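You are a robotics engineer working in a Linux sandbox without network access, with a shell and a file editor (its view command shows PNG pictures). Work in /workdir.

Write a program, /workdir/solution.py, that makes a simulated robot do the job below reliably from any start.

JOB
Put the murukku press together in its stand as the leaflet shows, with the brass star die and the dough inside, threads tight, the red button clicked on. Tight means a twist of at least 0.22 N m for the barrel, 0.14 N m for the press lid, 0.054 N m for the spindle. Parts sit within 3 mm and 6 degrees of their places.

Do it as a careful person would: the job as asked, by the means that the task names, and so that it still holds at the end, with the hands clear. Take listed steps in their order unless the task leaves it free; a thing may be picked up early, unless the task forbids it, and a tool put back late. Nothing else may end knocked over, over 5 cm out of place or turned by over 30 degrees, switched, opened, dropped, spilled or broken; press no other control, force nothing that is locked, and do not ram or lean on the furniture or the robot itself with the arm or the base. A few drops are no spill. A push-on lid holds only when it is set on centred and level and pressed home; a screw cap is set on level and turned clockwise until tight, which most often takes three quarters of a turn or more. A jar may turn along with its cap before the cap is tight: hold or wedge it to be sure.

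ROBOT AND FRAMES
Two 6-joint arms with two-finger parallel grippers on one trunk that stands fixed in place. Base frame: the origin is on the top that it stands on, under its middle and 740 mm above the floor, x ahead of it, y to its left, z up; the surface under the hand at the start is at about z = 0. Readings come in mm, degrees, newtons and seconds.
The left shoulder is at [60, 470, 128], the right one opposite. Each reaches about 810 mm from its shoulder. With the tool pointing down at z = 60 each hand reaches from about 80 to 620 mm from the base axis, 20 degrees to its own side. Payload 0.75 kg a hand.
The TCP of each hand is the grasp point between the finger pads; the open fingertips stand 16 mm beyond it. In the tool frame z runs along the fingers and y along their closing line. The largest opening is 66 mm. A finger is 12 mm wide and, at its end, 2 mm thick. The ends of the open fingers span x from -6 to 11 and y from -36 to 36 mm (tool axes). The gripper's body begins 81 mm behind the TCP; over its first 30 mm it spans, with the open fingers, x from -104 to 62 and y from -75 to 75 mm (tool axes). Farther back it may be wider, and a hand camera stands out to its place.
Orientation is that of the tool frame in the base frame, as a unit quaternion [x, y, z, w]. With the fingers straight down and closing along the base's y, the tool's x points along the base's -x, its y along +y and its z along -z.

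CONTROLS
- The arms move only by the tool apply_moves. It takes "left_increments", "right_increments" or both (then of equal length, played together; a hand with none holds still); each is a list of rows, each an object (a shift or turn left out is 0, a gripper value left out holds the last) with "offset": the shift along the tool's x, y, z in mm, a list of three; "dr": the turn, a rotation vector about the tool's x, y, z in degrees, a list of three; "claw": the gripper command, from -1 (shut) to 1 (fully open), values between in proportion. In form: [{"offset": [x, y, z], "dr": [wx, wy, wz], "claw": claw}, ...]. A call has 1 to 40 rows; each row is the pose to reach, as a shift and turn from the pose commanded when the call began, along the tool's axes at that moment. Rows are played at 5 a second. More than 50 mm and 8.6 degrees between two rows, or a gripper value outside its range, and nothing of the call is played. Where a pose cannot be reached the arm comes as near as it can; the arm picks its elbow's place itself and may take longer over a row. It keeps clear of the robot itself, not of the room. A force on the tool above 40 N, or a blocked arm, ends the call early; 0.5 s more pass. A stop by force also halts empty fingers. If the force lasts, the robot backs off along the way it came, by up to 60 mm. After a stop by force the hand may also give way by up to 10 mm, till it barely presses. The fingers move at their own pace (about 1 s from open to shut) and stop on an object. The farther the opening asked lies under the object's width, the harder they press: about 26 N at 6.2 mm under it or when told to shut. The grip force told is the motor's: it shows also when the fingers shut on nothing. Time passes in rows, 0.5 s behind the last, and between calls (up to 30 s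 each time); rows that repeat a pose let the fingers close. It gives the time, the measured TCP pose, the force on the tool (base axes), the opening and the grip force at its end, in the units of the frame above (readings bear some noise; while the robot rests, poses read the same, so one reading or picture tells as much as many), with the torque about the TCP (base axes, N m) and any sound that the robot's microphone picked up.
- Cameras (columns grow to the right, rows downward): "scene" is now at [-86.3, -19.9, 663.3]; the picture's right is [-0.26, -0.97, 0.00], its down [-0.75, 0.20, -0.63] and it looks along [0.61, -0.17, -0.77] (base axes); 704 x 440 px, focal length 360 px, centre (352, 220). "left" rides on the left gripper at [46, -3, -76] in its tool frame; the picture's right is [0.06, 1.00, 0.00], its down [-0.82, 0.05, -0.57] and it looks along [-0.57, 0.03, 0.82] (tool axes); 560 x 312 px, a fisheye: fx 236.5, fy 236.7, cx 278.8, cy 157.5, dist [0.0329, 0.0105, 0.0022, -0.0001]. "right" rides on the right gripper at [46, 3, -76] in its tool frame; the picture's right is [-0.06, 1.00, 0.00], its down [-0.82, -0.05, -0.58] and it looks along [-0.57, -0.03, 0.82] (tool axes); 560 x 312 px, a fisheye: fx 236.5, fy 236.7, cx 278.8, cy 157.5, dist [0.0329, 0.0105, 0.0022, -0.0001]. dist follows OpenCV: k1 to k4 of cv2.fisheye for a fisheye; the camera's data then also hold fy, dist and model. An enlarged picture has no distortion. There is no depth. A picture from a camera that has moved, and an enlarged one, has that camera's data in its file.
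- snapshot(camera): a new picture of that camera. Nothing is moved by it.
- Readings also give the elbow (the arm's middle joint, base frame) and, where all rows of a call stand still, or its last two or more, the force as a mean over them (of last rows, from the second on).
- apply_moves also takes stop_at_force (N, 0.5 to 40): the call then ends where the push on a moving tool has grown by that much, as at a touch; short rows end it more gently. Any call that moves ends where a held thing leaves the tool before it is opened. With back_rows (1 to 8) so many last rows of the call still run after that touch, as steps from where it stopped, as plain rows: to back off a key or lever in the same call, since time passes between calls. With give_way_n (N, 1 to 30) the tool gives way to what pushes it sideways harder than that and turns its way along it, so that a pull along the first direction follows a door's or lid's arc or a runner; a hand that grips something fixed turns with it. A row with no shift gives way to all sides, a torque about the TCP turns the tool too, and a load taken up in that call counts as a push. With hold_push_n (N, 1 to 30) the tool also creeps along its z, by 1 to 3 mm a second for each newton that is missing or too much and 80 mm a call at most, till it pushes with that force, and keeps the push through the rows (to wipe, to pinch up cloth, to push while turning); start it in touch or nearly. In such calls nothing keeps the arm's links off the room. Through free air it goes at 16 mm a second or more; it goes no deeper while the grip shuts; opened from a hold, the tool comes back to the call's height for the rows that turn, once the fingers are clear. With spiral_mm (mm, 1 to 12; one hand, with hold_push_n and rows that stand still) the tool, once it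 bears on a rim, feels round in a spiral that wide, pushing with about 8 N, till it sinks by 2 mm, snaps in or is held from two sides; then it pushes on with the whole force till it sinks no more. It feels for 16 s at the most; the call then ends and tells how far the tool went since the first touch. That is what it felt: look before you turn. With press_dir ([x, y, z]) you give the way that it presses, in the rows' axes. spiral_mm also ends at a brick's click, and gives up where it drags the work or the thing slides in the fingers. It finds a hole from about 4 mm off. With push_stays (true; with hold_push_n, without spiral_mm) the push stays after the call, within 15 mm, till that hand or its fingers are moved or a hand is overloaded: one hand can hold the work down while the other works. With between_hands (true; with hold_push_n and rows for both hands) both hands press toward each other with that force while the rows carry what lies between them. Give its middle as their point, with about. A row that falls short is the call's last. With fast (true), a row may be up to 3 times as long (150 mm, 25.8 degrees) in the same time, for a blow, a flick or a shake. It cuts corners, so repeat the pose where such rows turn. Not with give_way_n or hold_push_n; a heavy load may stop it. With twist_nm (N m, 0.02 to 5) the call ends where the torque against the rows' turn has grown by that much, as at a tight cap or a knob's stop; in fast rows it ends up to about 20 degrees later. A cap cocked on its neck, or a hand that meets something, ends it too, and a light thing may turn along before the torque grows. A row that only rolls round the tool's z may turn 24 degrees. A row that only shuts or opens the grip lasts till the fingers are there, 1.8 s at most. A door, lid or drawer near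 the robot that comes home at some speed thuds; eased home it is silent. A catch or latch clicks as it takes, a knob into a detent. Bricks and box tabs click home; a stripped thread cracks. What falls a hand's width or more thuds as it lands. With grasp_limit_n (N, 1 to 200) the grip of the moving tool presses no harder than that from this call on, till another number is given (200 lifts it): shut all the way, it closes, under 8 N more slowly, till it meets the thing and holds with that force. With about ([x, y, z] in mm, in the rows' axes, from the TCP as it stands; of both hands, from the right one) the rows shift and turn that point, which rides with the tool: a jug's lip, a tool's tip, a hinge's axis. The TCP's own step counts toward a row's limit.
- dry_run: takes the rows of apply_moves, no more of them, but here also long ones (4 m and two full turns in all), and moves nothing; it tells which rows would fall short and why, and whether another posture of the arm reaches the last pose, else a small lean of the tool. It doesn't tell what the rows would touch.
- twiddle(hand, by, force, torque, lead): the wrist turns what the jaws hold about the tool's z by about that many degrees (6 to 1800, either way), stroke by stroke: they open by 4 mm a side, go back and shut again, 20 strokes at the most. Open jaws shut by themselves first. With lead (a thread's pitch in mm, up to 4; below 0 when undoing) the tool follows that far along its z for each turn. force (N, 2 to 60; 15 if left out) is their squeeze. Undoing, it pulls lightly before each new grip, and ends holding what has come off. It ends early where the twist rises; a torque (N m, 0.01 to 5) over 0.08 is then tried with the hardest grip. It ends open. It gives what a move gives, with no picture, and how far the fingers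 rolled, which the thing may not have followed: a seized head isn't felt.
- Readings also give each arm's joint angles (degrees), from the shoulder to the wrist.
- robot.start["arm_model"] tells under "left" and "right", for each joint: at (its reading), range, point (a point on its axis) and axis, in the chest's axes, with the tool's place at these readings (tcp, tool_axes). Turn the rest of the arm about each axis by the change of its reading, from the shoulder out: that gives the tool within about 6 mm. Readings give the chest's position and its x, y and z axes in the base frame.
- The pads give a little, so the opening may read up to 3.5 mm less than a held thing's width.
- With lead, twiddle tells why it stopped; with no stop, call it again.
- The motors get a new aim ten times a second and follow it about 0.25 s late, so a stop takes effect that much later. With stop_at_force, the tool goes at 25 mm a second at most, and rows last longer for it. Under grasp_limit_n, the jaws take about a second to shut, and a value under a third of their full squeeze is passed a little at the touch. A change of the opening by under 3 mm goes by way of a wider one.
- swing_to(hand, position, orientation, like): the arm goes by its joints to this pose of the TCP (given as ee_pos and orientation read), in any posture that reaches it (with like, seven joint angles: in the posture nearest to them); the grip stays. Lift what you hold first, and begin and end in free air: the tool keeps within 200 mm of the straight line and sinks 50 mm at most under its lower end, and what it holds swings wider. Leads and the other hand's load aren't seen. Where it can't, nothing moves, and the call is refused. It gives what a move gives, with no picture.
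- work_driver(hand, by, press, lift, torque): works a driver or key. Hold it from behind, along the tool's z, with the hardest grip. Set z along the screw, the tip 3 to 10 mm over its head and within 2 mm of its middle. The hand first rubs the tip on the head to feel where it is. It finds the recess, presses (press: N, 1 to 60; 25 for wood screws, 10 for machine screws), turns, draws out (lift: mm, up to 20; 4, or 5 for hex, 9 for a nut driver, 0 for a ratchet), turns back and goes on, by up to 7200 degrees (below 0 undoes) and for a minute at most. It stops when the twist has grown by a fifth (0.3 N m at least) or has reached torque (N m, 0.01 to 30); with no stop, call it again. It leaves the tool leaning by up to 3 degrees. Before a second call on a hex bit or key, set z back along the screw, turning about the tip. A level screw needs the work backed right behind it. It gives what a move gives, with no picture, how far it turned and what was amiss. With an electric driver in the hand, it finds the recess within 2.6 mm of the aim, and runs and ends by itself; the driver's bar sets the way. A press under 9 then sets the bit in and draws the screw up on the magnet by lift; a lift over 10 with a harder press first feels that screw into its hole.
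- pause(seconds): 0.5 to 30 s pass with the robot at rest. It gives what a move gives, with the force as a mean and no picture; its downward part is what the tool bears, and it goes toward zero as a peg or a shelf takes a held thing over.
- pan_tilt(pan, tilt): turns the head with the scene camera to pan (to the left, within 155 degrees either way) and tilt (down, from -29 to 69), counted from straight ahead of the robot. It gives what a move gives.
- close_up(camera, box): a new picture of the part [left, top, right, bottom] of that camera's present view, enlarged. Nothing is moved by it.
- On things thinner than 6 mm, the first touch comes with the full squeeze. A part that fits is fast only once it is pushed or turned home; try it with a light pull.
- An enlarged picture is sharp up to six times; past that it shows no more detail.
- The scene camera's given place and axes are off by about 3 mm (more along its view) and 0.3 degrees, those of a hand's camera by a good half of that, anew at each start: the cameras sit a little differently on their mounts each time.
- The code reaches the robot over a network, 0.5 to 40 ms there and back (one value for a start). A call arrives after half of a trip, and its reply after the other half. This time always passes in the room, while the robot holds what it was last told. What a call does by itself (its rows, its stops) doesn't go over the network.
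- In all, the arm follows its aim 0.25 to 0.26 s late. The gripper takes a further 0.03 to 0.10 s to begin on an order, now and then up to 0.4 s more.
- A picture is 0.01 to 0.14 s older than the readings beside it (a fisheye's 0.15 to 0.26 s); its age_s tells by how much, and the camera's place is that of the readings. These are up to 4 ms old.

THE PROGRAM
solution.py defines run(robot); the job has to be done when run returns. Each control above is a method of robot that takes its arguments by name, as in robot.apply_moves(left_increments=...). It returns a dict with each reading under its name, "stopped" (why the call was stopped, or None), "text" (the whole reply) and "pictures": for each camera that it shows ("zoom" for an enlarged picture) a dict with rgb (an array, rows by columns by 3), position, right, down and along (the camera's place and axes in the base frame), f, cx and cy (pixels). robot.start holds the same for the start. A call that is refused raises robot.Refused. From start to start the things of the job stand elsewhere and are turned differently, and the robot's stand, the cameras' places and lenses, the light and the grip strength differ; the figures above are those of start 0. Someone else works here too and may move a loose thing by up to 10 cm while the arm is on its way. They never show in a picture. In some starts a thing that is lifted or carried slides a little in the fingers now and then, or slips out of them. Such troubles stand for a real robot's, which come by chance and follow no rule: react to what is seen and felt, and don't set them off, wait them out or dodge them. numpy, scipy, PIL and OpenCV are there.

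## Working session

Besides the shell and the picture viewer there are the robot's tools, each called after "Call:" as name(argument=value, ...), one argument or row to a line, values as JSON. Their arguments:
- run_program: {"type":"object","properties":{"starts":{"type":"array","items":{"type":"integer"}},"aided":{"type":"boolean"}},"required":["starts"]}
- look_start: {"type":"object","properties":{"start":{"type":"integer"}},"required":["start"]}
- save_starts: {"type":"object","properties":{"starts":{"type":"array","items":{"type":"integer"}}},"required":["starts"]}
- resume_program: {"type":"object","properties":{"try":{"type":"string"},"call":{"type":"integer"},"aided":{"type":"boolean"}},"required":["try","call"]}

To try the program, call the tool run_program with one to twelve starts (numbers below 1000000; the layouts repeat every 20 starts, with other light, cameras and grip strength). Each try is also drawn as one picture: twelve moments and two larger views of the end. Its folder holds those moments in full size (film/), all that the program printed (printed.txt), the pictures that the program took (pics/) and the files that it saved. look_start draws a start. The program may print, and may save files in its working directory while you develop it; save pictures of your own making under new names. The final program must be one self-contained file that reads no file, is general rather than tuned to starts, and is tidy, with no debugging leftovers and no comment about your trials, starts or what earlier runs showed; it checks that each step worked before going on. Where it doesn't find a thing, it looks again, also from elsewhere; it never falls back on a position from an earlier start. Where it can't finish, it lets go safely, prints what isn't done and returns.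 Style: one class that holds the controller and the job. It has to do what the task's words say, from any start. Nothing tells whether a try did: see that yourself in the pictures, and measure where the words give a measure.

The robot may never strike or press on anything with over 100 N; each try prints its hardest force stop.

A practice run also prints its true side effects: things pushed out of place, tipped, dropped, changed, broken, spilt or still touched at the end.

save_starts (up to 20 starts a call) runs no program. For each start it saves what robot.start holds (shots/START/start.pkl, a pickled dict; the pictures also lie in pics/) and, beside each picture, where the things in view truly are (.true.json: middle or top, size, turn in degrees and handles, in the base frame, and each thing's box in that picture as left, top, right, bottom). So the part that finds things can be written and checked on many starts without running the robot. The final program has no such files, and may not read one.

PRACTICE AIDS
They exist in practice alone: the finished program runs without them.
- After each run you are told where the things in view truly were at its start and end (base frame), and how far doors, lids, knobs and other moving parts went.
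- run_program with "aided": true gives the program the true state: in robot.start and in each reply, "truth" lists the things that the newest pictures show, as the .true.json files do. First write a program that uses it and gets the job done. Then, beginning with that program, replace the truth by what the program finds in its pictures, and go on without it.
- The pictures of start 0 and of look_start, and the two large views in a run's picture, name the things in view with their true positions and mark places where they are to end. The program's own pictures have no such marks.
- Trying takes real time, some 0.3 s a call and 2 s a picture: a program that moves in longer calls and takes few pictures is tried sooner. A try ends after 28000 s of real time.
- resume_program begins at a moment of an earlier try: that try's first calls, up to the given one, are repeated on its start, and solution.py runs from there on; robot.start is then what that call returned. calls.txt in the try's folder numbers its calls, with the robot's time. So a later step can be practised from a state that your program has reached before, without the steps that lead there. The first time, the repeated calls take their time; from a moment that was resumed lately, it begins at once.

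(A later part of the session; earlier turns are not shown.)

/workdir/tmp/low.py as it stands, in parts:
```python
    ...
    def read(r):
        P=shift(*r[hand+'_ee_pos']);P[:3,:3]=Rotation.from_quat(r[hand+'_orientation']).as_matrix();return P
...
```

Call:
run_program(
  starts=[404,405,406,407,408,409],
  aided=true,
)

```text
start 404: the program crashed; ended at 268 s after 152 calls; force stops 0; side effects: none; picture: runs/029_start404/film.png
truly, at the start (base frame, mm): die cup middle [268.0, 230.0, 24.0], turned 168.0 degrees; star die middle [425.0, 330.0, 26.0], turned -90.0 degrees; dough roll middle [286.0, 142.0, 42.0], turned -142.0 degrees; piston middle [267.0, -92.0, 30.0], turned 33.0 degrees; press crank middle [364.0, -78.0, 36.0], turned -96.0 degrees; barrel middle [265.0, 388.0, 60.0], turned -144.0 degrees; press lid middle [385.0, -357.0, 26.0], turned 101.0 degrees; spindle middle [415.0, -170.0, 59.0], turned -90.0 degrees; end button middle [464.0, -194.0, 20.0], turned 175.0 degrees; iron stand middle [395.0, 80.0, 26.0], turned -90.0 degrees; press board middle [460.0, 80.0, 19.0], turned -90.0 degrees; ribbon die middle [425.0, 250.0, 26.0], turned -90.0 degrees; leaflet middle [628.0, 280.0, 145.0], turned -90.0 degrees; sev die middle [425.0, 410.0, 26.0], turned -90.0 degrees
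truly, at the end (base frame, mm): die cup middle [232.0, 43.0, 24.0], turned 130.0 degrees; star die middle [425.0, 330.0, 26.0], turned -90.0 degrees; dough roll middle [286.0, 142.0, 42.0], turned -142.0 degrees; piston middle [326.0, -92.0, 30.0], turned 58.0 degrees; press crank middle [364.0, -78.0, 36.0], turned -96.0 degrees; barrel middle [265.0, 388.0, 60.0], turned -144.0 degrees; press lid middle [324.0, -285.0, 26.0], turned 93.0 degrees; spindle middle [415.0, -170.0, 59.0], turned -90.0 degrees; end button middle [464.0, -194.0, 20.0], turned 175.0 degrees; sev die middle [425.0, 410.0, 26.0], turned -90.0 degrees; ribbon die middle [425.0, 250.0, 26.0], turned -90.0 degrees; leaflet middle [628.0, 280.0, 145.0], turned -90.0 degrees
Traceback (most recent call last):
  File "solution.py", line 47, in run
    Flip(robot).run()
    ~~~~~~~~~~~~~~~^^
  File "solution.py", line 45, in run
    self.finish();self.say('END')
    ~~~~~~~~~~~^^
  File "/workdir/press.py", line 1749, in finish
    self.recover()
    ~~~~~~~~~~~~^^
  File "/workdir/dev/hooks.py", line 144, in recover
    self.say('recover',[(a.held,a.opening) for a in self.arms.values()]);super().recover()
                                                                         ~~~~~~~~~~~~~~~^^
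  File "/workdir/press.py", line 1726, in recover
    self.let_go(hand)
    ~~~~~~~~~~~^^^^^^
  File "/workdir/press.py", line 1478, in let_go
    self.move(hand, self.leaned(hand, self.pose(hand) @ shift(0, 0, -45), PINCH), speed=12)
    ~~~~~~~~~^^^^^^^^^^^^^^^^^^^^^^^^^^^^^^^^^^^^^^^^^^^^^^^^^^^^^^^^^^^^^^^^^^^^^^^^^^^^^^
  File "/workdir/press.py", line 746, in move
    self.play(hand, [self.reading(hand, pose) for pose in path[1:]], opening, touch)
    ~~~~~~~~~^^^^^^^^^^^^^^^^^^^^^^^^^^^^^^^^^^^^^^^^^^^^^^^^^^^^^^^^^^^^^^^^^^^^^^^
  File "/workdir/dev/hooks.py", line 112, in play
    a=self.arms[hand];STATE['play']=dict(steps=np.array(steps),touch=touch,slack=a.slack.copy(),held=a.held);super().play(hand,steps,opening,touch)
                                                                                                             ~~~~~~~~~~~~^^^^^^^^^^^^^^^^^^^^^^^^^^
  File "/workdir/press.py", line 780, in play
    raise RuntimeError(f"the {hand} arm does not get where it should")
RuntimeError: the right arm does not get where it should

start 405: the program ran to its end; ended at 75 s after 43 calls; force stops 0; side effects: none; picture: runs/029_start405/film.png
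truly, at the start (base frame, mm): die cup middle [204.0, 14.0, 24.0], turned -179.0 degrees; star die middle [425.0, 330.0, 26.0], turned -90.0 degrees; dough roll middle [222.0, -140.0, 42.0], turned 58.0 degrees; piston middle [472.0, -348.0, 28.0], turned 84.0 degrees; press crank middle [513.0, -133.0, 36.0], turned 71.0 degrees; barrel middle [321.0, 400.0, 60.0], turned 14.0 degrees; press lid middle [525.0, 11.0, 26.0], turned -50.0 degrees; spindle middle [415.0, -170.0, 59.0], turned -90.0 degrees; end button middle [294.0, 14.0, 20.0], turned 63.0 degrees; iron stand middle [395.0, 80.0, 26.0], turned -90.0 degrees; press board middle [460.0, 80.0, 19.0], turned -90.0 degrees; ribbon die middle [425.0, 250.0, 26.0], turned -90.0 degrees; leaflet middle [628.0, 280.0, 145.0], turned -90.0 degrees; sev die middle [425.0, 410.0, 26.0], turned -90.0 degrees
truly, at the end (base frame, mm): die cup middle [204.0, 14.0, 24.0], turned -179.0 degrees; star die middle [425.0, 330.0, 26.0], turned -90.0 degrees; dough roll middle [222.0, -140.0, 42.0], turned 58.0 degrees; piston middle [458.0, -303.0, 28.0], turned -136.0 degrees; press crank middle [513.0, -133.0, 36.0], turned 71.0 degrees; barrel middle [321.0, 400.0, 60.0], turned 14.0 degrees; press lid middle [525.0, 11.0, 26.0], turned -50.0 degrees; spindle middle [415.0, -170.0, 59.0], turned -90.0 degrees; end button middle [294.0, 14.0, 20.0], turned 63.0 degrees; sev die middle [425.0, 410.0, 26.0], turned -90.0 degrees; ribbon die middle [425.0, 250.0, 26.0], turned -90.0 degrees; leaflet middle [628.0, 280.0, 145.0], turned -90.0 degrees

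start 406: the program ran to its end; ended at 648 s after 262 calls; force stops 0; side effects: none; picture: runs/029_start406/film.png
truly, at the start (base frame, mm): die cup middle [344.0, 296.0, 24.0], turned -146.0 degrees; star die middle [425.0, 280.0, 26.0], turned -90.0 degrees; dough roll middle [478.0, -129.0, 42.0], turned -131.0 degrees; piston middle [199.0, 23.0, 28.0], turned -176.0 degrees; press crank middle [292.0, -191.0, 36.0], turned -19.0 degrees; barrel middle [227.0, 124.0, 60.0], turned -178.0 degrees; press lid middle [226.0, -49.0, 26.0], turned 159.0 degrees; spindle middle [415.0, -220.0, 59.0], turned -90.0 degrees; end button middle [209.0, -143.0, 20.0], turned -14.0 degrees; iron stand middle [395.0, 30.0, 26.0], turned -90.0 degrees; ribbon die middle [425.0, 200.0, 26.0], turned -90.0 degrees; press board middle [460.0, 30.0, 19.0], turned -90.0 degrees; leaflet middle [628.0, 230.0, 145.0], turned -90.0 degrees; sev die middle [425.0, 360.0, 26.0], turned -90.0 degrees
truly, at the end (base frame, mm): die cup middle [344.0, 296.0, 24.0], turned -146.0 degrees; star die middle [425.0, 280.0, 26.0], turned -90.0 degrees; dough roll middle [478.0, -129.0, 42.0], turned -131.0 degrees; piston middle [199.0, 23.0, 28.0], turned -176.0 degrees; press crank middle [292.0, -191.0, 36.0], turned -19.0 degrees; barrel middle [227.0, 124.0, 60.0], turned -178.0 degrees; press lid middle [188.0, -65.0, 26.0], turned -26.0 degrees; spindle middle [415.0, -220.0, 59.0], turned -90.0 degrees; end button middle [209.0, -143.0, 20.0], turned -14.0 degrees; sev die middle [425.0, 360.0, 26.0], turned -90.0 degrees; ribbon die middle [425.0, 200.0, 26.0], turned -90.0 degrees; leaflet middle [628.0, 230.0, 145.0], turned -90.0 degrees

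start 407: the program ran to its end; ended at 273 s after 149 calls; force stops 0; side effects: none; picture: runs/029_start407/film.png
truly, at the start (base frame, mm): die cup middle [219.0, 33.0, 24.0], turned 70.0 degrees; star die middle [425.0, 330.0, 26.0], turned -90.0 degrees; dough roll middle [197.0, 195.0, 42.0], turned 176.0 degrees; piston middle [247.0, -248.0, 28.0], turned -35.0 degrees; press crank middle [403.0, -219.0, 36.0], turned 177.0 degrees; barrel middle [339.0, 303.0, 60.0], turned -103.0 degrees; press lid middle [204.0, -116.0, 26.0], turned -129.0 degrees; spindle middle [415.0, -170.0, 59.0], turned -90.0 degrees; end button middle [301.0, -29.0, 22.0], turned 35.0 degrees; iron stand middle [395.0, 80.0, 26.0], turned -90.0 degrees; ribbon die middle [425.0, 250.0, 26.0], turned -90.0 degrees; press board middle [460.0, 80.0, 19.0], turned -90.0 degrees; leaflet middle [628.0, 280.0, 145.0], turned -90.0 degrees; sev die middle [425.0, 410.0, 26.0], turned -90.0 degrees
truly, at the end (base frame, mm): die cup middle [236.0, 40.0, 24.0], turned 39.0 degrees; star die middle [425.0, 330.0, 26.0], turned -90.0 degrees; dough roll middle [197.0, 195.0, 42.0], turned 176.0 degrees; piston middle [228.0, -268.0, 28.0], turned -21.0 degrees; press crank middle [403.0, -219.0, 36.0], turned 177.0 degrees; barrel middle [339.0, 303.0, 60.0], turned -103.0 degrees; press lid middle [204.0, -116.0, 26.0], turned -129.0 degrees; spindle middle [415.0, -170.0, 59.0], turned -90.0 degrees; end button middle [301.0, -29.0, 22.0], turned 35.0 degrees; sev die middle [425.0, 410.0, 26.0], turned -90.0 degrees; ribbon die middle [425.0, 250.0, 26.0], turned -90.0 degrees; leaflet middle [628.0, 280.0, 145.0], turned -90.0 degrees

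start 408: the program ran to its end; ended at 143 s after 88 calls; force stops 0; side effects: none; picture: runs/029_start408/film.png
truly, at the start (base frame, mm): die cup middle [205.0, 208.0, 24.0], turned 135.0 degrees; star die middle [425.0, 280.0, 26.0], turned -90.0 degrees; dough roll middle [219.0, -198.0, 42.0], turned 53.0 degrees; piston middle [272.0, -322.0, 28.0], turned -147.0 degrees; press crank middle [539.0, -94.0, 36.0], turned 104.0 degrees; barrel middle [331.0, 273.0, 60.0], turned -81.0 degrees; press lid middle [440.0, -388.0, 26.0], turned -39.0 degrees; spindle middle [415.0, -220.0, 59.0], turned -90.0 degrees; end button middle [365.0, -133.0, 20.0], turned -58.0 degrees; iron stand middle [395.0, 30.0, 26.0], turned -90.0 degrees; press board middle [460.0, 30.0, 19.0], turned -90.0 degrees; ribbon die middle [425.0, 200.0, 26.0], turned -90.0 degrees; leaflet middle [628.0, 230.0, 145.0], turned -90.0 degrees; sev die middle [425.0, 360.0, 26.0], turned -90.0 degrees
truly, at the end (base frame, mm): die cup middle [138.0, 267.0, 12.0], turned -169.0 degrees; star die middle [425.0, 280.0, 26.0], turned -90.0 degrees; dough roll middle [219.0, -198.0, 42.0], turned 53.0 degrees; piston middle [355.0, -343.0, 28.0], turned -152.0 degrees; press crank middle [539.0, -94.0, 36.0], turned 104.0 degrees; barrel middle [331.0, 273.0, 60.0], turned -81.0 degrees; press lid middle [437.0, -325.0, 26.0], turned 129.0 degrees; spindle middle [415.0, -220.0, 59.0], turned -90.0 degrees; end button middle [365.0, -133.0, 20.0], turned -58.0 degrees; sev die middle [425.0, 360.0, 26.0], turned -90.0 degrees; ribbon die middle [425.0, 200.0, 26.0], turned -90.0 degrees; leaflet middle [628.0, 230.0, 145.0], turned -90.0 degrees

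start 409: the program ran to its end; ended at 73 s after 44 calls; force stops 0; side effects: none; picture: runs/029_start409/film.png
truly, at the start (base frame, mm): die cup middle [244.0, 167.0, 24.0], turned 94.0 degrees; star die middle [425.0, 330.0, 26.0], turned -90.0 degrees; dough roll middle [507.0, -246.0, 42.0], turned -151.0 degrees; piston middle [359.0, -80.0, 28.0], turned 5.0 degrees; press crank middle [487.0, -58.0, 36.0], turned 89.0 degrees; barrel middle [303.0, 391.0, 60.0], turned 70.0 degrees; press lid middle [208.0, -194.0, 26.0], turned 81.0 degrees; spindle middle [415.0, -170.0, 59.0], turned -90.0 degrees; end button middle [240.0, 6.0, 20.0], turned -104.0 degrees; iron stand middle [395.0, 80.0, 26.0], turned -90.0 degrees; press board middle [460.0, 80.0, 19.0], turned -90.0 degrees; ribbon die middle [425.0, 250.0, 26.0], turned -90.0 degrees; leaflet middle [628.0, 280.0, 145.0], turned -90.0 degrees; sev die middle [425.0, 410.0, 26.0], turned -90.0 degrees
truly, at the end (base frame, mm): die cup middle [244.0, 167.0, 24.0], turned 94.0 degrees; star die middle [425.0, 330.0, 26.0], turned -90.0 degrees; dough roll middle [507.0, -246.0, 42.0], turned -151.0 degrees; piston middle [359.0, -80.0, 28.0], turned 5.0 degrees; press crank middle [487.0, -58.0, 36.0], turned 89.0 degrees; barrel middle [303.0, 391.0, 60.0], turned 70.0 degrees; press lid middle [264.0, -189.0, 26.0], turned 59.0 degrees; spindle middle [415.0, -170.0, 59.0], turned -90.0 degrees; end button middle [240.0, 6.0, 20.0], turned -104.0 degrees; sev die middle [425.0, 410.0, 26.0], turned -90.0 degrees; ribbon die middle [425.0, 250.0, 26.0], turned -90.0 degrees; leaflet middle [628.0, 280.0, 145.0], turned -90.0 degrees
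```

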